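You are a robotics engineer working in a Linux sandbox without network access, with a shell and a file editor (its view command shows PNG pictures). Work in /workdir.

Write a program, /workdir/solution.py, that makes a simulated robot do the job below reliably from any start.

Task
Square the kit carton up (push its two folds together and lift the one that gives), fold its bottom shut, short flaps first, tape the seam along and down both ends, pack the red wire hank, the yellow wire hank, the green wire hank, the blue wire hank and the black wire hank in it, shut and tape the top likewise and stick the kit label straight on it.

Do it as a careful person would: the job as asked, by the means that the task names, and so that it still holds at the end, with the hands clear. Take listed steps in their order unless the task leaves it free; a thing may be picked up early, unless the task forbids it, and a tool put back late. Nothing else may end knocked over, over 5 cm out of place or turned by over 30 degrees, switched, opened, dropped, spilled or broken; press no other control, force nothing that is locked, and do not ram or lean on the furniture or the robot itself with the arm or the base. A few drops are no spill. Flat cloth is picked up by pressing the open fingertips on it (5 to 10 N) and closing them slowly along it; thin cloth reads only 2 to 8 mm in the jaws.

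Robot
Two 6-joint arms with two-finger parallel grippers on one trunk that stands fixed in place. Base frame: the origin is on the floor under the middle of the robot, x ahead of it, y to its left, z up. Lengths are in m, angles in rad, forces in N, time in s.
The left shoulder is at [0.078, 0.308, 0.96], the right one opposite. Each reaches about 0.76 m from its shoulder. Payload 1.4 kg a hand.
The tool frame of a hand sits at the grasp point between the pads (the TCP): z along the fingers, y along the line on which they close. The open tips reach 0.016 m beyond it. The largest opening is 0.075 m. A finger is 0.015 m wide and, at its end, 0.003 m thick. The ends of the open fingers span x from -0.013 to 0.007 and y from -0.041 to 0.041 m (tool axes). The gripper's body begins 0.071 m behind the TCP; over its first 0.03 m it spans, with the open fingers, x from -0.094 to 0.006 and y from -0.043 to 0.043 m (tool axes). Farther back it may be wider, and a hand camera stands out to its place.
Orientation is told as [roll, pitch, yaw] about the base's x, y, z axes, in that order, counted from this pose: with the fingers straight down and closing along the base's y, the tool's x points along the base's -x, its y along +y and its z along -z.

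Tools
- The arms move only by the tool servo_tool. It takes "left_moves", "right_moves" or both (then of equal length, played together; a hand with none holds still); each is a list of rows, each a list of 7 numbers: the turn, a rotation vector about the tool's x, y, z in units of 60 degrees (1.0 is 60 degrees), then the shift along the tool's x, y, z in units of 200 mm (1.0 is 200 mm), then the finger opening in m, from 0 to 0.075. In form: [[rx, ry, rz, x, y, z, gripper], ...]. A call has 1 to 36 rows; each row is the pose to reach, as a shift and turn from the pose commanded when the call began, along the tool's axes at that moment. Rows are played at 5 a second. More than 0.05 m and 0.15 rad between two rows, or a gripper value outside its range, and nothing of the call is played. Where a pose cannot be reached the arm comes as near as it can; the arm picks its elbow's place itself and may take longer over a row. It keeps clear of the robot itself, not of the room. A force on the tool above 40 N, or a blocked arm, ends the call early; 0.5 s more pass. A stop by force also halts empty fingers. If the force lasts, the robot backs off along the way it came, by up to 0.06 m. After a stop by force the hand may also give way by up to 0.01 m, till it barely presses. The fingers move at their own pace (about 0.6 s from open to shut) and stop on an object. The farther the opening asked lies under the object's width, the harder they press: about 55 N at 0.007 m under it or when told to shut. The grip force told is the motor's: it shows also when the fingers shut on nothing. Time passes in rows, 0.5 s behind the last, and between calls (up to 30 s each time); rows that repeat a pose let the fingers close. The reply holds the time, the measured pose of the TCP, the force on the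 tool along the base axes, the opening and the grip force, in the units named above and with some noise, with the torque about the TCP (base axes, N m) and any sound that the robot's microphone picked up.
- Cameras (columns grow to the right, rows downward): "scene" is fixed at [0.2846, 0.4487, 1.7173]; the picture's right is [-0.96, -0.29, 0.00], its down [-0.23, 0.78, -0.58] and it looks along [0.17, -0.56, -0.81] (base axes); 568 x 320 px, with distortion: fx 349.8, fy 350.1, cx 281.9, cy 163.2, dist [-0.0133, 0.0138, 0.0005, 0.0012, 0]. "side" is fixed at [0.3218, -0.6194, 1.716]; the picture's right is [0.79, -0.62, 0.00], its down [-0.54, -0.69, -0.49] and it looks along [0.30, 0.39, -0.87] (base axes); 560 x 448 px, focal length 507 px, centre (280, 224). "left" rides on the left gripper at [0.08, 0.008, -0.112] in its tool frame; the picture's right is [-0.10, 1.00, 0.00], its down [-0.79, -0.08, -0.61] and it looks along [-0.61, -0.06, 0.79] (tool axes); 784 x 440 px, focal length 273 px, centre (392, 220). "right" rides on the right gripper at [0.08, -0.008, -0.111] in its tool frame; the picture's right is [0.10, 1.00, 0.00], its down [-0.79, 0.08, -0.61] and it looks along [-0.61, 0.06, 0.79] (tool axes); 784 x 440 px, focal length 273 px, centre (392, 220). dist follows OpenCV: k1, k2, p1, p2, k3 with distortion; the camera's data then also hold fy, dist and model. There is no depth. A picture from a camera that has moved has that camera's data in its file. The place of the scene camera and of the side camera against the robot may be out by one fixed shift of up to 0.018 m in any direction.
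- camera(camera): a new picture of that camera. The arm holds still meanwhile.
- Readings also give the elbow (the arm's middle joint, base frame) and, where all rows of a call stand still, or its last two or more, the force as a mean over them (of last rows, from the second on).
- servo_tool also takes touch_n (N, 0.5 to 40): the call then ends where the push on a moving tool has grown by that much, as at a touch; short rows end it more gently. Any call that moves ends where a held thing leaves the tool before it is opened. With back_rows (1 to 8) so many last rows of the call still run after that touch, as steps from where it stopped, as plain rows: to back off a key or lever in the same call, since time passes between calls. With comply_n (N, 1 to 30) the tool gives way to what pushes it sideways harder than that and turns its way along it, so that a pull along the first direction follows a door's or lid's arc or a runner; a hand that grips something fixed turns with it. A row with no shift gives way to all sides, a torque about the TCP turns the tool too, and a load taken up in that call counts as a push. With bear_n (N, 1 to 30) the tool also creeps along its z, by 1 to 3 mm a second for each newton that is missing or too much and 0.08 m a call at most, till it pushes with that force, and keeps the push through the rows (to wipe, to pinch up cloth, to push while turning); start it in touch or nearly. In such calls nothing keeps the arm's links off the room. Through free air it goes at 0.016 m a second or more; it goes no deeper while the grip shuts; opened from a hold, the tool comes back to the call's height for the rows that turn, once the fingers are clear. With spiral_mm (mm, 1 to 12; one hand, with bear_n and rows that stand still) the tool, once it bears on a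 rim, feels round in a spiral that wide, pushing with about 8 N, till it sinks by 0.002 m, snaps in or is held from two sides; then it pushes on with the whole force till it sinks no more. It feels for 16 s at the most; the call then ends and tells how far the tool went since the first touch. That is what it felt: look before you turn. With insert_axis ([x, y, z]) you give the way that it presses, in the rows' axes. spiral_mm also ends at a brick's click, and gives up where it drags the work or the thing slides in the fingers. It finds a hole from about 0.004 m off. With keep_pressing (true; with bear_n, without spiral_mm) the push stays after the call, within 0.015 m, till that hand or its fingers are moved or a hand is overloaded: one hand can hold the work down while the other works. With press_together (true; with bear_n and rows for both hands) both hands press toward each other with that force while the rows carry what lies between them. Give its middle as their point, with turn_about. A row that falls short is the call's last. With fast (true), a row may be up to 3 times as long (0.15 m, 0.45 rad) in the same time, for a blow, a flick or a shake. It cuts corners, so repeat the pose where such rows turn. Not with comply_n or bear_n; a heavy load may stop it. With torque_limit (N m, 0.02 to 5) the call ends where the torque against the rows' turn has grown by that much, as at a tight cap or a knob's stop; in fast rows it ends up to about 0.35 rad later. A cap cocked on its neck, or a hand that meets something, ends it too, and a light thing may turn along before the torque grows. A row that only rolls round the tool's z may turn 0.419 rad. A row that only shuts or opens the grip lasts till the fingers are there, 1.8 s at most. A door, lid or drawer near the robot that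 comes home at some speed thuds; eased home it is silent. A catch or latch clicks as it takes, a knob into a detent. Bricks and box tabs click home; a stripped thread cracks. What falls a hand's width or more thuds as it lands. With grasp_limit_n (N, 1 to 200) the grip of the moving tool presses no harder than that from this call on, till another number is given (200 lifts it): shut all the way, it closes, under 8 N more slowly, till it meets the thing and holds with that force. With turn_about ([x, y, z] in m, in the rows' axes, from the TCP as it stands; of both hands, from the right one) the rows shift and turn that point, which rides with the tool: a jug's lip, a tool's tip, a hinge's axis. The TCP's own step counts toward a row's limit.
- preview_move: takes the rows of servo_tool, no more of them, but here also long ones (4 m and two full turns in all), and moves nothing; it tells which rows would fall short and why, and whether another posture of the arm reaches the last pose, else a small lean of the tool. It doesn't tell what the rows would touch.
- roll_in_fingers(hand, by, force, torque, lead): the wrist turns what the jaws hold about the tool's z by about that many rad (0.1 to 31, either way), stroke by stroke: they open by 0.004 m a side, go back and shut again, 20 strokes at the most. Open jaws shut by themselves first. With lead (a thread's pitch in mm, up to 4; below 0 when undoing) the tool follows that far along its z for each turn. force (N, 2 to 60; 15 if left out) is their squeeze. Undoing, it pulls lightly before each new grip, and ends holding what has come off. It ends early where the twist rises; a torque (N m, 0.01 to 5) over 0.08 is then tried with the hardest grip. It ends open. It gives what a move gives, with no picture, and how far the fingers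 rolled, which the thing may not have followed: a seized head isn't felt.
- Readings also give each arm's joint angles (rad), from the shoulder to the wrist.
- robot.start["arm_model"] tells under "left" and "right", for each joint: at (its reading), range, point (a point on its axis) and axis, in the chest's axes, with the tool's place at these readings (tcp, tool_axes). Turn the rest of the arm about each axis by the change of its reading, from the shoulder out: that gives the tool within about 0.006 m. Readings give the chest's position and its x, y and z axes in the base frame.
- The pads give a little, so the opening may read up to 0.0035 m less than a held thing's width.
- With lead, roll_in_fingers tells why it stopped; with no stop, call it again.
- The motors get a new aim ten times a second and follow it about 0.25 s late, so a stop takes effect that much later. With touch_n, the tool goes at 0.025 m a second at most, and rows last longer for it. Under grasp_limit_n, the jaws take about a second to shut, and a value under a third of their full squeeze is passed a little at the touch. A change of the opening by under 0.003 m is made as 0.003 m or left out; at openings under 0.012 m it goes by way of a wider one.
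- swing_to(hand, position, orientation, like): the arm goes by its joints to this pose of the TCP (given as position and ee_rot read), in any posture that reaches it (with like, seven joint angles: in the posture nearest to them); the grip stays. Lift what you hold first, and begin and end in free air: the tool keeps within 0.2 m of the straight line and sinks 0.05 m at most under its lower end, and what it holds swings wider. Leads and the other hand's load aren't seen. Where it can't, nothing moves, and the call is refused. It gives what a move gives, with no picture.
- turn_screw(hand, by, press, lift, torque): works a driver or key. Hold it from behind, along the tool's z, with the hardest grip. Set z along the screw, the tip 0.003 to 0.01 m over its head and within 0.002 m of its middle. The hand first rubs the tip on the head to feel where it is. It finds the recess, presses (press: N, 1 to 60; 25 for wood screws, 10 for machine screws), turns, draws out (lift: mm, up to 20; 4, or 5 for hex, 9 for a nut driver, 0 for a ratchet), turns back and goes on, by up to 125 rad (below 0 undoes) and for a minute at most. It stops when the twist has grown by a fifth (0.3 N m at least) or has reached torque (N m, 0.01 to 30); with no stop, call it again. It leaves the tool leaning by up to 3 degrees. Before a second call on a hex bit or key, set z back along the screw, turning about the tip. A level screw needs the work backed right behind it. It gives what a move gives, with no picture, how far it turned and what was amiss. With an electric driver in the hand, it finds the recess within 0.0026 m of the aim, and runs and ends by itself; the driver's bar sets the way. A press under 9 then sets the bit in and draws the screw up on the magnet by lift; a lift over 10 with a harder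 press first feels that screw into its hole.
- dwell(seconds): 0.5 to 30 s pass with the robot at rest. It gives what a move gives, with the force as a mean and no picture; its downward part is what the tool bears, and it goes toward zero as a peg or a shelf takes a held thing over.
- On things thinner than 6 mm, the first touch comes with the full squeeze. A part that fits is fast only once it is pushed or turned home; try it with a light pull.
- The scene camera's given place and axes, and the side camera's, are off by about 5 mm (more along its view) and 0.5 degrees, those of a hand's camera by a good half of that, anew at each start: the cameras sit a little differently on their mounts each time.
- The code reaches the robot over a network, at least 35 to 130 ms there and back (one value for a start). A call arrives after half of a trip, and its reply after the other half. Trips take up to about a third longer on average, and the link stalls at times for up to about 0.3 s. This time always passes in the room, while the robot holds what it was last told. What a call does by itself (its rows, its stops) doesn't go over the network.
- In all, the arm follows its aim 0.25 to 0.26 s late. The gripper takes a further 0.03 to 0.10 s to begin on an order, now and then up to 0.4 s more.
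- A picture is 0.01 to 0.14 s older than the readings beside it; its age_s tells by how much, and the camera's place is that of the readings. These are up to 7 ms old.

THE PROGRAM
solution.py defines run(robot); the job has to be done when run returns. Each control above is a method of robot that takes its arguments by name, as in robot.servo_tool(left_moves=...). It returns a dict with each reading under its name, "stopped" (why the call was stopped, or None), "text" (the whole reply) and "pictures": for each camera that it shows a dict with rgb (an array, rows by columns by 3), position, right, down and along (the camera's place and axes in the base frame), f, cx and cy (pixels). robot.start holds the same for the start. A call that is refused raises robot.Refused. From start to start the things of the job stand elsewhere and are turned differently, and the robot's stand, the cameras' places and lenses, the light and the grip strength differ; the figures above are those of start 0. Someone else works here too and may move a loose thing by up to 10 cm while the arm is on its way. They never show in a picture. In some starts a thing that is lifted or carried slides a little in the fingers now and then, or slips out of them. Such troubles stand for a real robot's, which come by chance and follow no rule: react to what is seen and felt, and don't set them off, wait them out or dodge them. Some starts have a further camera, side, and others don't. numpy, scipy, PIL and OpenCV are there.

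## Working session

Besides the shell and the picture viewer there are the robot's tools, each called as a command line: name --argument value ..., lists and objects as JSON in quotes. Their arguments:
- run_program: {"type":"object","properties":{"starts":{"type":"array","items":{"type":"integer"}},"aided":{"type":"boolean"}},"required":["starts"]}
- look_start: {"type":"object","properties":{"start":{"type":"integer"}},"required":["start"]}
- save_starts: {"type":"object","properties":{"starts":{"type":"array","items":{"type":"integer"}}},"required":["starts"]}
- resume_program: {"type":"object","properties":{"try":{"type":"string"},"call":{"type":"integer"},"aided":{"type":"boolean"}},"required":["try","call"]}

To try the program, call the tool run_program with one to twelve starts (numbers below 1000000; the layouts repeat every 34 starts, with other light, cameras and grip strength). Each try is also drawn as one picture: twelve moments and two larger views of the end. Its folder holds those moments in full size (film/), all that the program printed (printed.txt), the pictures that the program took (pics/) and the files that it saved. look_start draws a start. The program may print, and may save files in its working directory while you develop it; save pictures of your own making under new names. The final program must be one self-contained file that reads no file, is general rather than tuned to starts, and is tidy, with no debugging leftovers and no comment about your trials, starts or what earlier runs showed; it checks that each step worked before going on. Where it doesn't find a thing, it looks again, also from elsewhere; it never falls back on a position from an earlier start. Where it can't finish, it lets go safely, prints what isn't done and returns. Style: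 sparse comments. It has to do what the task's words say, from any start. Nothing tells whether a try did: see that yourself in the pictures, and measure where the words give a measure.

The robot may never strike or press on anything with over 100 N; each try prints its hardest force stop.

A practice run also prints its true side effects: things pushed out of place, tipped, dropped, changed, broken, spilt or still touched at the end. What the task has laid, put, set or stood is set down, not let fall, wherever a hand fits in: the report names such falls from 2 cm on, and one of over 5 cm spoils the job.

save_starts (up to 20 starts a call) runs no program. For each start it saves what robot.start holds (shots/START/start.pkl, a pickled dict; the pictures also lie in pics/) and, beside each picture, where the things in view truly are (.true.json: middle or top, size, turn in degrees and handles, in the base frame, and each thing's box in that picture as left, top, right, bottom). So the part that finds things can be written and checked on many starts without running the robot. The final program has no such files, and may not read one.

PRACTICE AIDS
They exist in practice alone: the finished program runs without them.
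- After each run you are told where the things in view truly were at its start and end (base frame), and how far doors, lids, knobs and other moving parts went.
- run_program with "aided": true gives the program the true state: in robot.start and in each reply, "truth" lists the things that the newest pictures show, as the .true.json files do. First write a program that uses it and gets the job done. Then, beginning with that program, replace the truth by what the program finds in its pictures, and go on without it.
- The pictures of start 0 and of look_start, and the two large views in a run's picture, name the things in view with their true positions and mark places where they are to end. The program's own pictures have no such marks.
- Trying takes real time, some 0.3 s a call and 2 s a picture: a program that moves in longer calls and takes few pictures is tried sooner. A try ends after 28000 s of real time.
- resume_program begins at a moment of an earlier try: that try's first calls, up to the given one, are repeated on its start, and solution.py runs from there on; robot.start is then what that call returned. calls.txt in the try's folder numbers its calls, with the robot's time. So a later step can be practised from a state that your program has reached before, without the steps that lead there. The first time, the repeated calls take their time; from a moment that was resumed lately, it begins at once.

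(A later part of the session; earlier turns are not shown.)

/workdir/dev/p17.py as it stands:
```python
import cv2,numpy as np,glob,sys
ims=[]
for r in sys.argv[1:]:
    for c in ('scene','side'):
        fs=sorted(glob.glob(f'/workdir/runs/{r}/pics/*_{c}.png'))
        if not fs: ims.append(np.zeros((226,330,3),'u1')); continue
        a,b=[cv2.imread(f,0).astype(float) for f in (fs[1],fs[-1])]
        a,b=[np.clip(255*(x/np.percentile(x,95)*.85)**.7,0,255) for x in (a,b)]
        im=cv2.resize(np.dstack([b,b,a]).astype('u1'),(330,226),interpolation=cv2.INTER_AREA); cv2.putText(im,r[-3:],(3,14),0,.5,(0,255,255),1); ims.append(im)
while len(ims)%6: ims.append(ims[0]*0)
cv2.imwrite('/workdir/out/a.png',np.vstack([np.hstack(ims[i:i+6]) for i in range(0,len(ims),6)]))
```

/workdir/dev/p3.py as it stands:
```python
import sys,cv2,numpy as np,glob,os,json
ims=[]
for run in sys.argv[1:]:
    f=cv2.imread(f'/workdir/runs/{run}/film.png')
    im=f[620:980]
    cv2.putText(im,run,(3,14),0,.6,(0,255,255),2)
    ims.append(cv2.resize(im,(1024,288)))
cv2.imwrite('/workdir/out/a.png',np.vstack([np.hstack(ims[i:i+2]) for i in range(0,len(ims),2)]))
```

View /workdir/out/a.png

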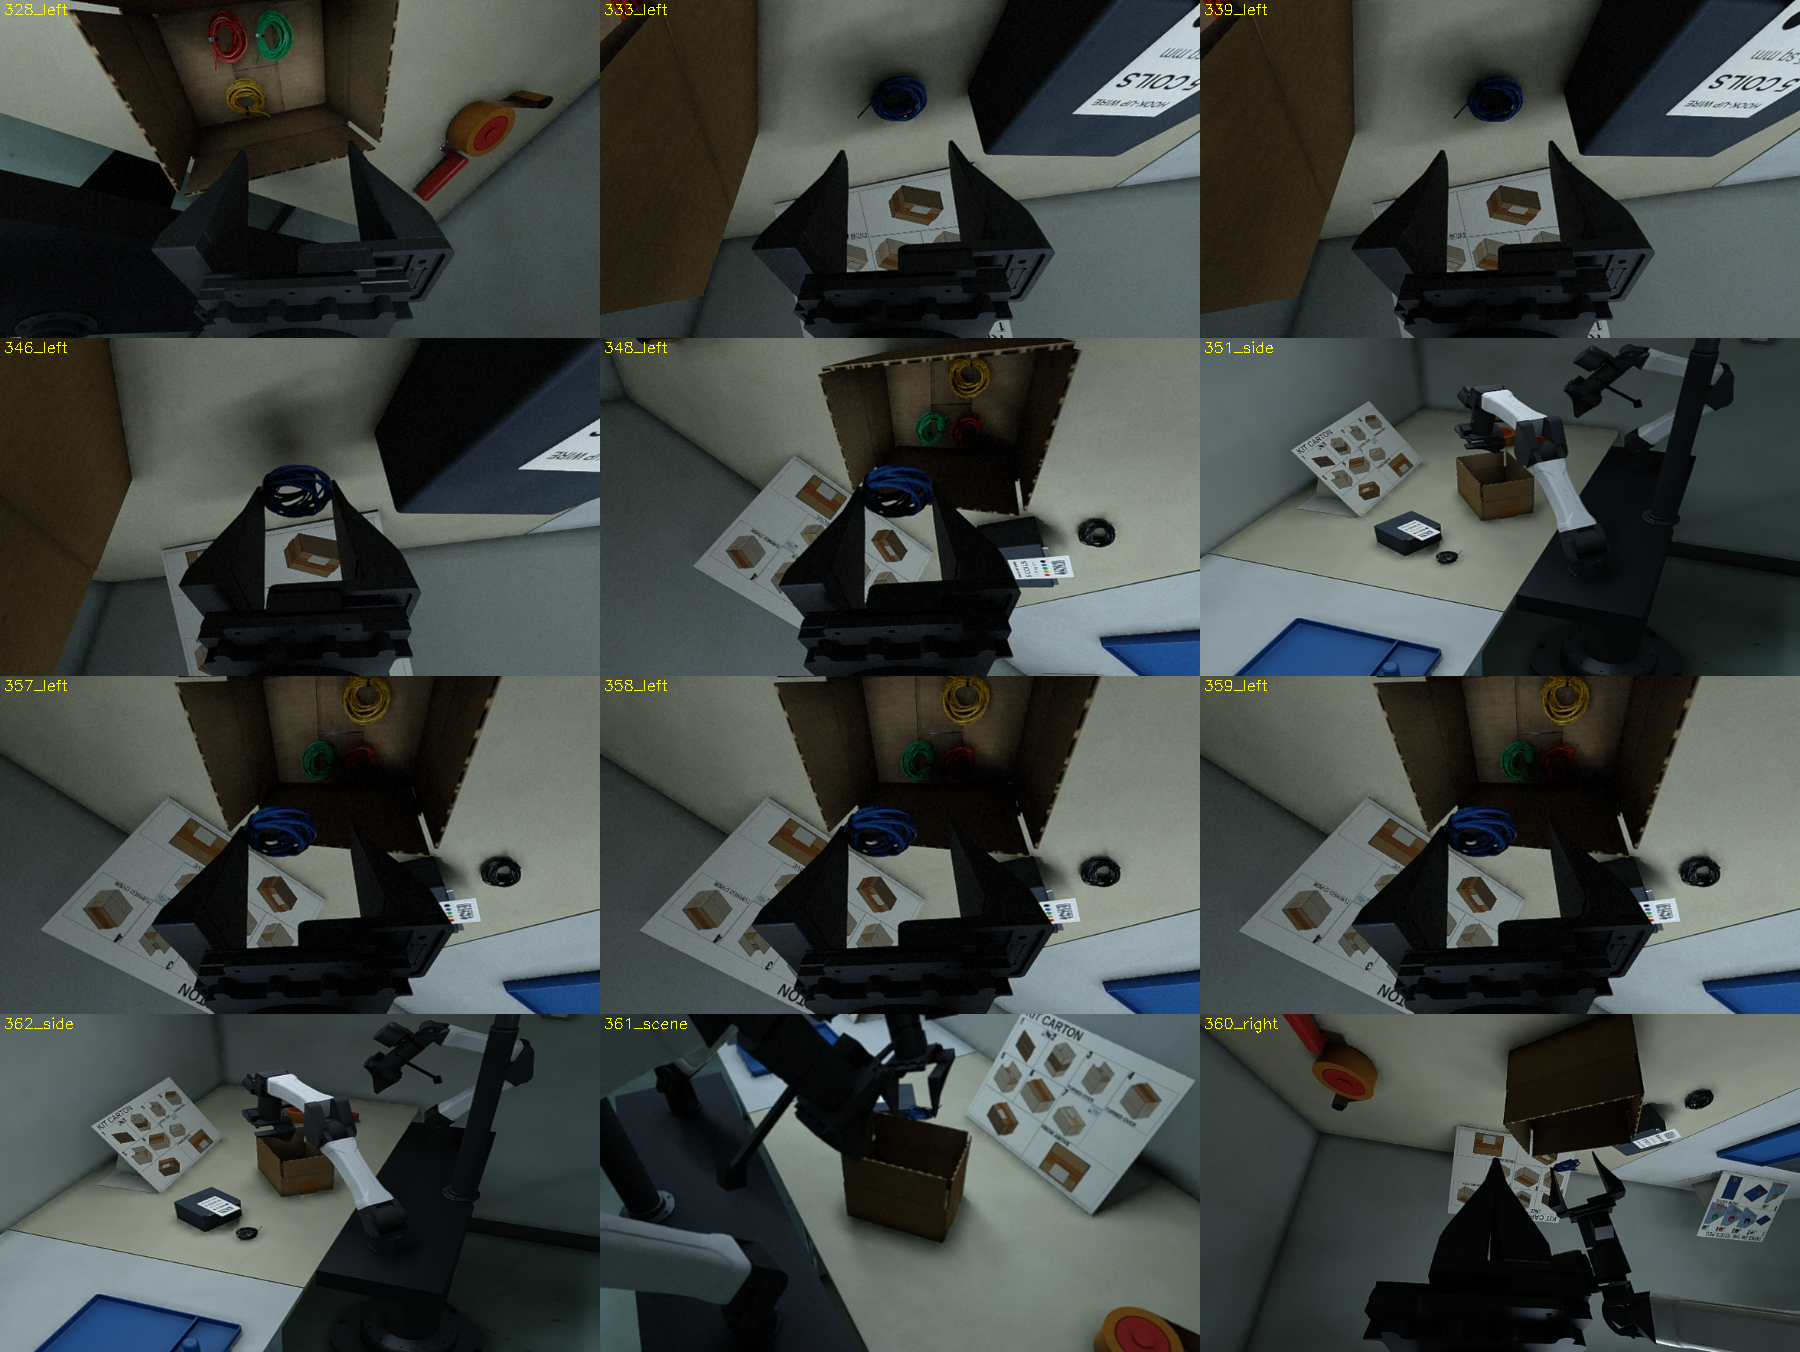

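```bash
cd /workdir; python - <<'E'
import cv2,numpy as np
r='runs/112_start135/pics/'
def c(n,x,y,w=180,h=135,g=2.2):
    im=cv2.imread(r+n+'.png'); im=im[max(0,y-h//2):y+h//2+1,max(0,x-w//2):x+w//2+1]
    im=cv2.resize(np.clip(im*g,0,255).astype('uint8'),(600,450),interpolation=cv2.INTER_CUBIC); cv2.putText(im,n,(3,14),0,.5,(0,255,255),1); return im
ims=[c('339_left',380,160),c('346_left',385,200),c('357_left',365,200),c('360_right',480,200,120,90),c('361_scene',300,85,100,75),c('374_left',385,200)]
cv2.imwrite('out/a.png',np.vstack([np.hstack(ims[:3]),np.hstack(ims[3:])]))
E
grep -n "def wire_end" -A28 src/see.py; grep -n "def shows" -A16 src/see.py; grep -n "def see_hank" -A30 src/see.py
```

```text
173:    def wire_end(self, colour, p):
174-        """The loose end that sticks out of the coil at p, if it shows, as a block."""
175-        spots, reach = p + 0.005 * Z + PATCH, np.linalg.norm(PATCH, axis=-1)
176-        own, shade = self.shows(colour, spots), self.sample(self.bright, self.project(spots))
177-        coil, card = (morph(morph(mask, cv2.MORPH_OPEN, 3), cv2.MORPH_DILATE, 3)
178-                      for mask in (morph(own, cv2.MORPH_CLOSE, 3) & (reach < 0.04), self.shows('card', spots)))
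179-        lines = (own | (shade < 0.85 * cv2.morphologyEx(shade, cv2.MORPH_CLOSE, disc(3)))) & ~coil & ~card
180-        joined = cv2.connectedComponents((lines | coil).astype('u1'))[1]
181-        thin = PATCH[lines & np.isin(joined, joined[coil]) & (reach > 0.032) & (reach < 0.05)]
182-        if len(thin) < 6:
183-            return []
184-        out = unit(thin[agreed(thin, 0.008)].mean(0))
185-        return [block(p + 0.042 * out, TABLE + 0.02, out, (0.012, 0), -0.008)]
186-
187-
188-def brick(middle, half, axes=np.eye(3)):
189-    return middle + (CORNERS * half) @ axes
190-
191-
192-def block(centre, top, along=X, half=(0, 0), radius=0.0):
193-    """What stands on the table, roughly: a box with rounded corners."""
194-    return vec(*centre[:2]), top, along[:2], vec(*half), radius
195-
196-
197-def clearance(points, blocks):
198-    """Each point's distance from the nearest block (below 0: within)."""
199-    def distance(d):
200-        return np.linalg.norm(np.maximum(d, 0), axis=-1) + np.minimum(d.max(-1), 0)
201-    least = np.ones(points.shape[:-1])
124:    def shows(self, mask, points):
125-        uv = self.project(points)
126-        return self.sample(self.masks[mask], uv) & self.inside(uv)
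127-
128-    def plain(self):
129-        """The cells of the table that look bare and even."""
130-        cells = GRID + TABLE * Z
131-        shade = self.sample(self.bright, self.project(cells))
132-        return morph(self.shows('bare', cells), cv2.MORPH_ERODE, 3) & (cv2.erode(shade, disc(3)) > 0.86 * cv2.dilate(shade, disc(3)))
133-
134-    def silhouette(self, parts):
135-        mask = np.zeros(self.bright.shape, 'u1')
136-        for part in parts:
137-            if self.depth(part).min() > 0.01:
138-                cv2.fillConvexPoly(mask, cv2.convexHull(self.project(part).round().astype('i4')), 1)
139-        return mask > 0
140-
605:    def see_hank(self, colour, cameras):
606-        beside = self.carton.parts(self.carton.state) + [self.label.feeder()]
607-        found = [p for view in self.look(*cameras) for uv, p in view.hanks(colour, beside)
608-                 if self.front < p[0] < 0.8 and -0.65 < p[1] < self.side and clearance(p, self.board) > 0]
609-        if found:
610-            self.hanks[colour] = min(found, key=lambda p: norm(p - self.hanks.get(colour, found[0])))
611-        return bool(found)
612-
613-    def survey(self, shots):
614-        """Calibrate cameras and arms on the things that lie about, and map the table. True if the views agree."""
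615-        self.fix = {name: np.zeros(15 if name in SIDES else 6) for name in [*SIDES, *self.fixed]}
616-        self.tint, self.hanks = {}, {}
617-        tints = [(shot[0], self.view(*shot).tint) for shot in shots]
618-        self.tint = {name: np.median([t for n, t in tints if n == name], 0) for name in self.fix}
619-        views = [self.view(*shot) for shot in shots]
620-        self.adjust(views, self.sight_hanks(views, 0.05), [], 16)
621-        sightings = self.sight_hanks(views, 0.02)
622-        self.carton = self.find_flat(views)
623-        self.adjust(views, sightings, [self.carton], 12)
624-        self.face_flat(views, self.carton)
625-        self.adjust(views, sightings, [self.carton], 5)
626-        self.gun, self.label = self.find_gun(views), self.find_label(views)
627-        error = self.adjust(views, sightings, [self.carton, self.gun, self.label], 3)
628-        print('survey', error)
629-        if error > 1.3 or not all(self.borne_out(copy(m).refine(views, [2]), views, 0.55 * m.most) for m in (self.carton, self.gun, self.label)):
630-            return False
631-        for hand in self.rig.hands:
632-            hand.calibrate(self.fix[hand.side][6:].copy())
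633-        self.map_table(views)
634-        return True
```

View /workdir/out/a.png

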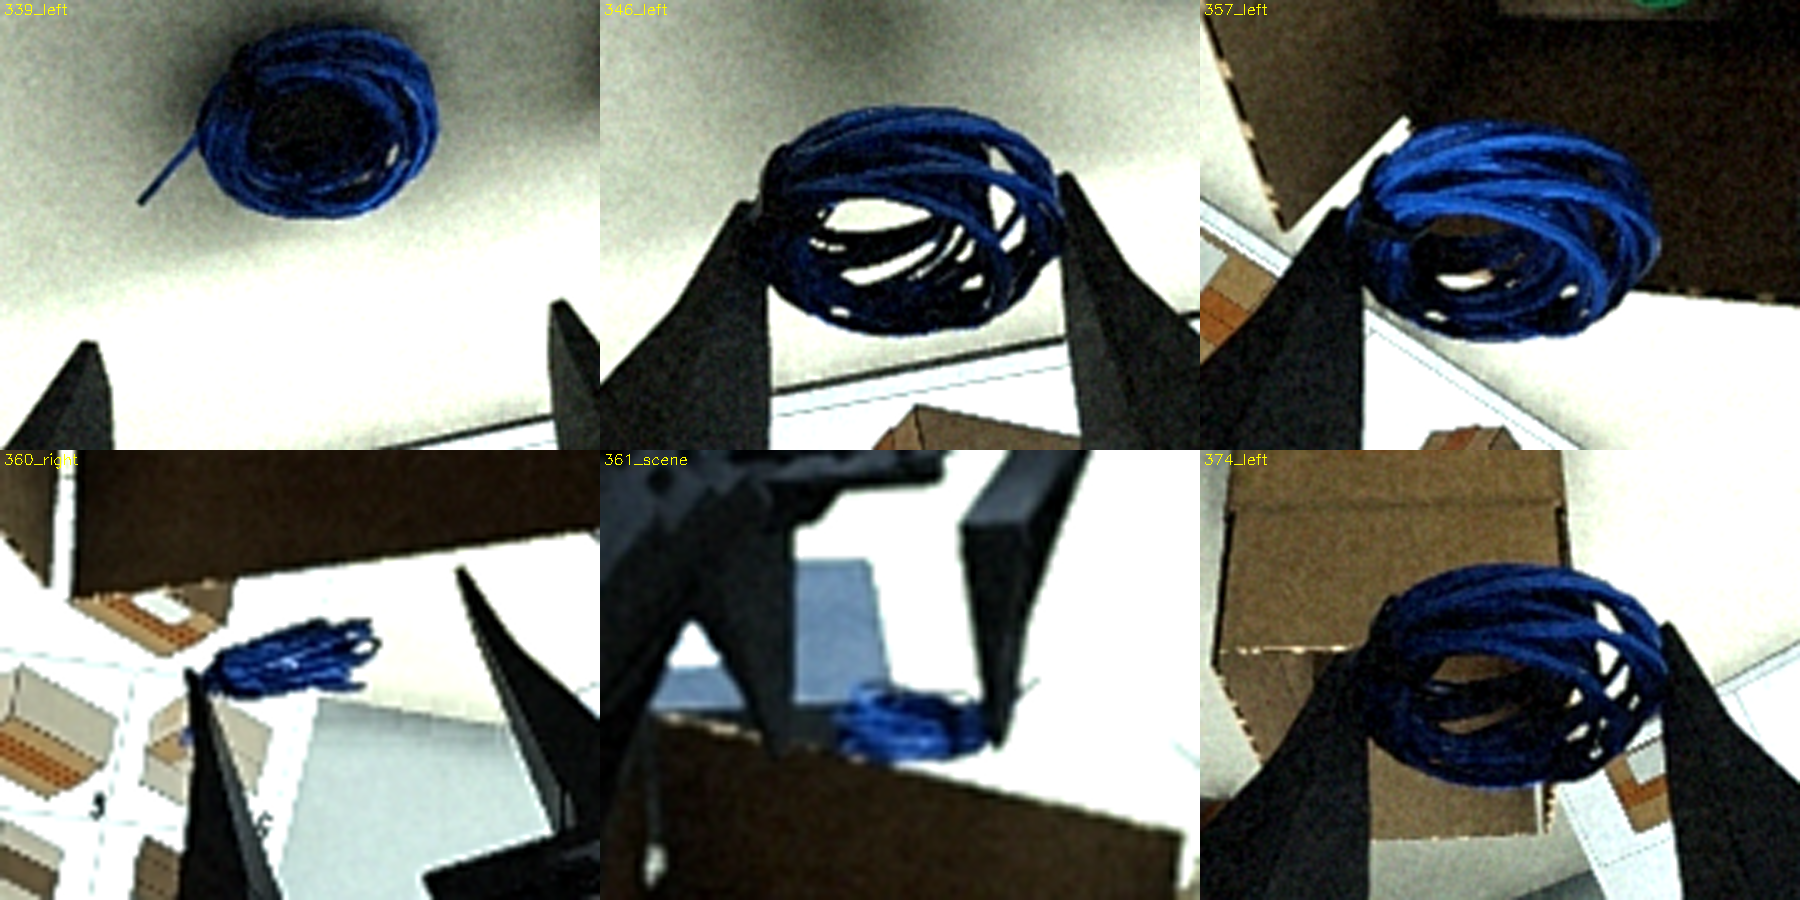

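```bash
cd /workdir/dev; RUNS=$(cd ../runs; ls -d 112_start*); python p3.py $RUNS; cp ../out/a.png ../out/b.png; python p17.py $RUNS; cp ../out/a.png ../out/c.png; python p4.py $RUNS; cat p7.py; python -c "
import cv2
for n in 'abc': print(cv2.imread('/workdir/out/%s.png'%n).shape)"
```

```text
112_start132 [212, 465]
112_start133 [252, 499, 559]
112_start134 []
112_start135 [229]
112_start136 []
112_start137 [228, 477]
112_start138 [235, 483]
112_start139 [276, 536]
112_start149 [296, 553]
112_start150 [299, 546]
112_start157 [215, 458]
112_start162 [258, 503]
import sys,glob,os,json,types,pickle
sys.path.insert(0,'/workdir')
from solution import *
from multiprocessing import Pool
def pic(run,n,c):
    d=json.load(open(f'/workdir/runs/{run}/pics/{n:03d}_{c}.json')); d['rgb']=cv2.imread(f'/workdir/runs/{run}/pics/{n:03d}_{c}.png')[...,::-1].copy(); return d
def listing(run):
    return sorted((int(n),c) for n,c in (os.path.basename(f)[:-4].split('_') for f in glob.glob(f'/workdir/runs/{run}/pics/*.png')))
def eyes_of(run):
    f=f'/workdir/out/eyes_{run}.pkl'; L=listing(run)
    st=pickle.load(open('/workdir/shots/0/start.pkl','rb')); st['pictures']={c:pic(run,0,c) for n,c in L if n==0}
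    E=Job(Rig(types.SimpleNamespace(start=st))).eyes
    if not os.path.exists(f):
        ok=E.survey([(c,pic(run,n,c),0) for n,c in L[:2*len(st['pictures'])+8]])
        pickle.dump((E.fix,E.tint,E.board),open(f,'wb'))
    E.fix,E.tint,E.board=pickle.load(open(f,'rb'))
    return E
def seat(view,colour,p,R):
    x=np.linspace(-0.05,0.05,101)
    strip=p+np.array([[(a,b,0.01) for b in np.linspace(-0.012,0.012,9)] for a in x])@R.T
    on=view.shows(colour,strip).mean(1)>0.3
    return (x[on].min(),x[on].max()) if on.any() else (np.nan,np.nan)
def one(run):
    E=eyes_of(run); nums={n:c for n,c in listing(run) if n}; out=[]
    lone=[n for n in sorted(nums) if nums[n]=='left' and nums.get(n+1)!='right' and n>200]; k=0
    for n in lone:
        nxt=[m for m in sorted(nums) if m>n]
        if len(nxt)>1 and nums[nxt[0]]=='left' and nums.get(nxt[0]+1)=='right' and 6<=nxt[0]-n<=11:
            v=E.view('left',pic(run,nxt[0],'left'),0); v.close=True
            p,R=Arm('left',E.fix['left'][6:]).tcp(v.q)
            lo,hi=seat(v,COLOURS[k],p,R); k+=1
            v0=E.view('left',pic(run,n,'left'),0); R0=Arm('left',E.fix['left'][6:]).tcp(v0.q)[1]
            lean=np.degrees(np.arcsin(-R0[2,0]))
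            out.append(f'{nxt[0]} L{lean:3.0f} {lo*1e3:4.0f}..{hi*1e3:3.0f} m{(lo+hi)*500:5.1f}')
    return run[-3:]+' | '+' | '.join(out)
if __name__=='__main__':
    with Pool(2) as P:
        for r in P.map(one,sys.argv[1:]): print(r)
(2232, 1980, 3)
(1728, 2048, 3)
(904, 1980, 3)
```

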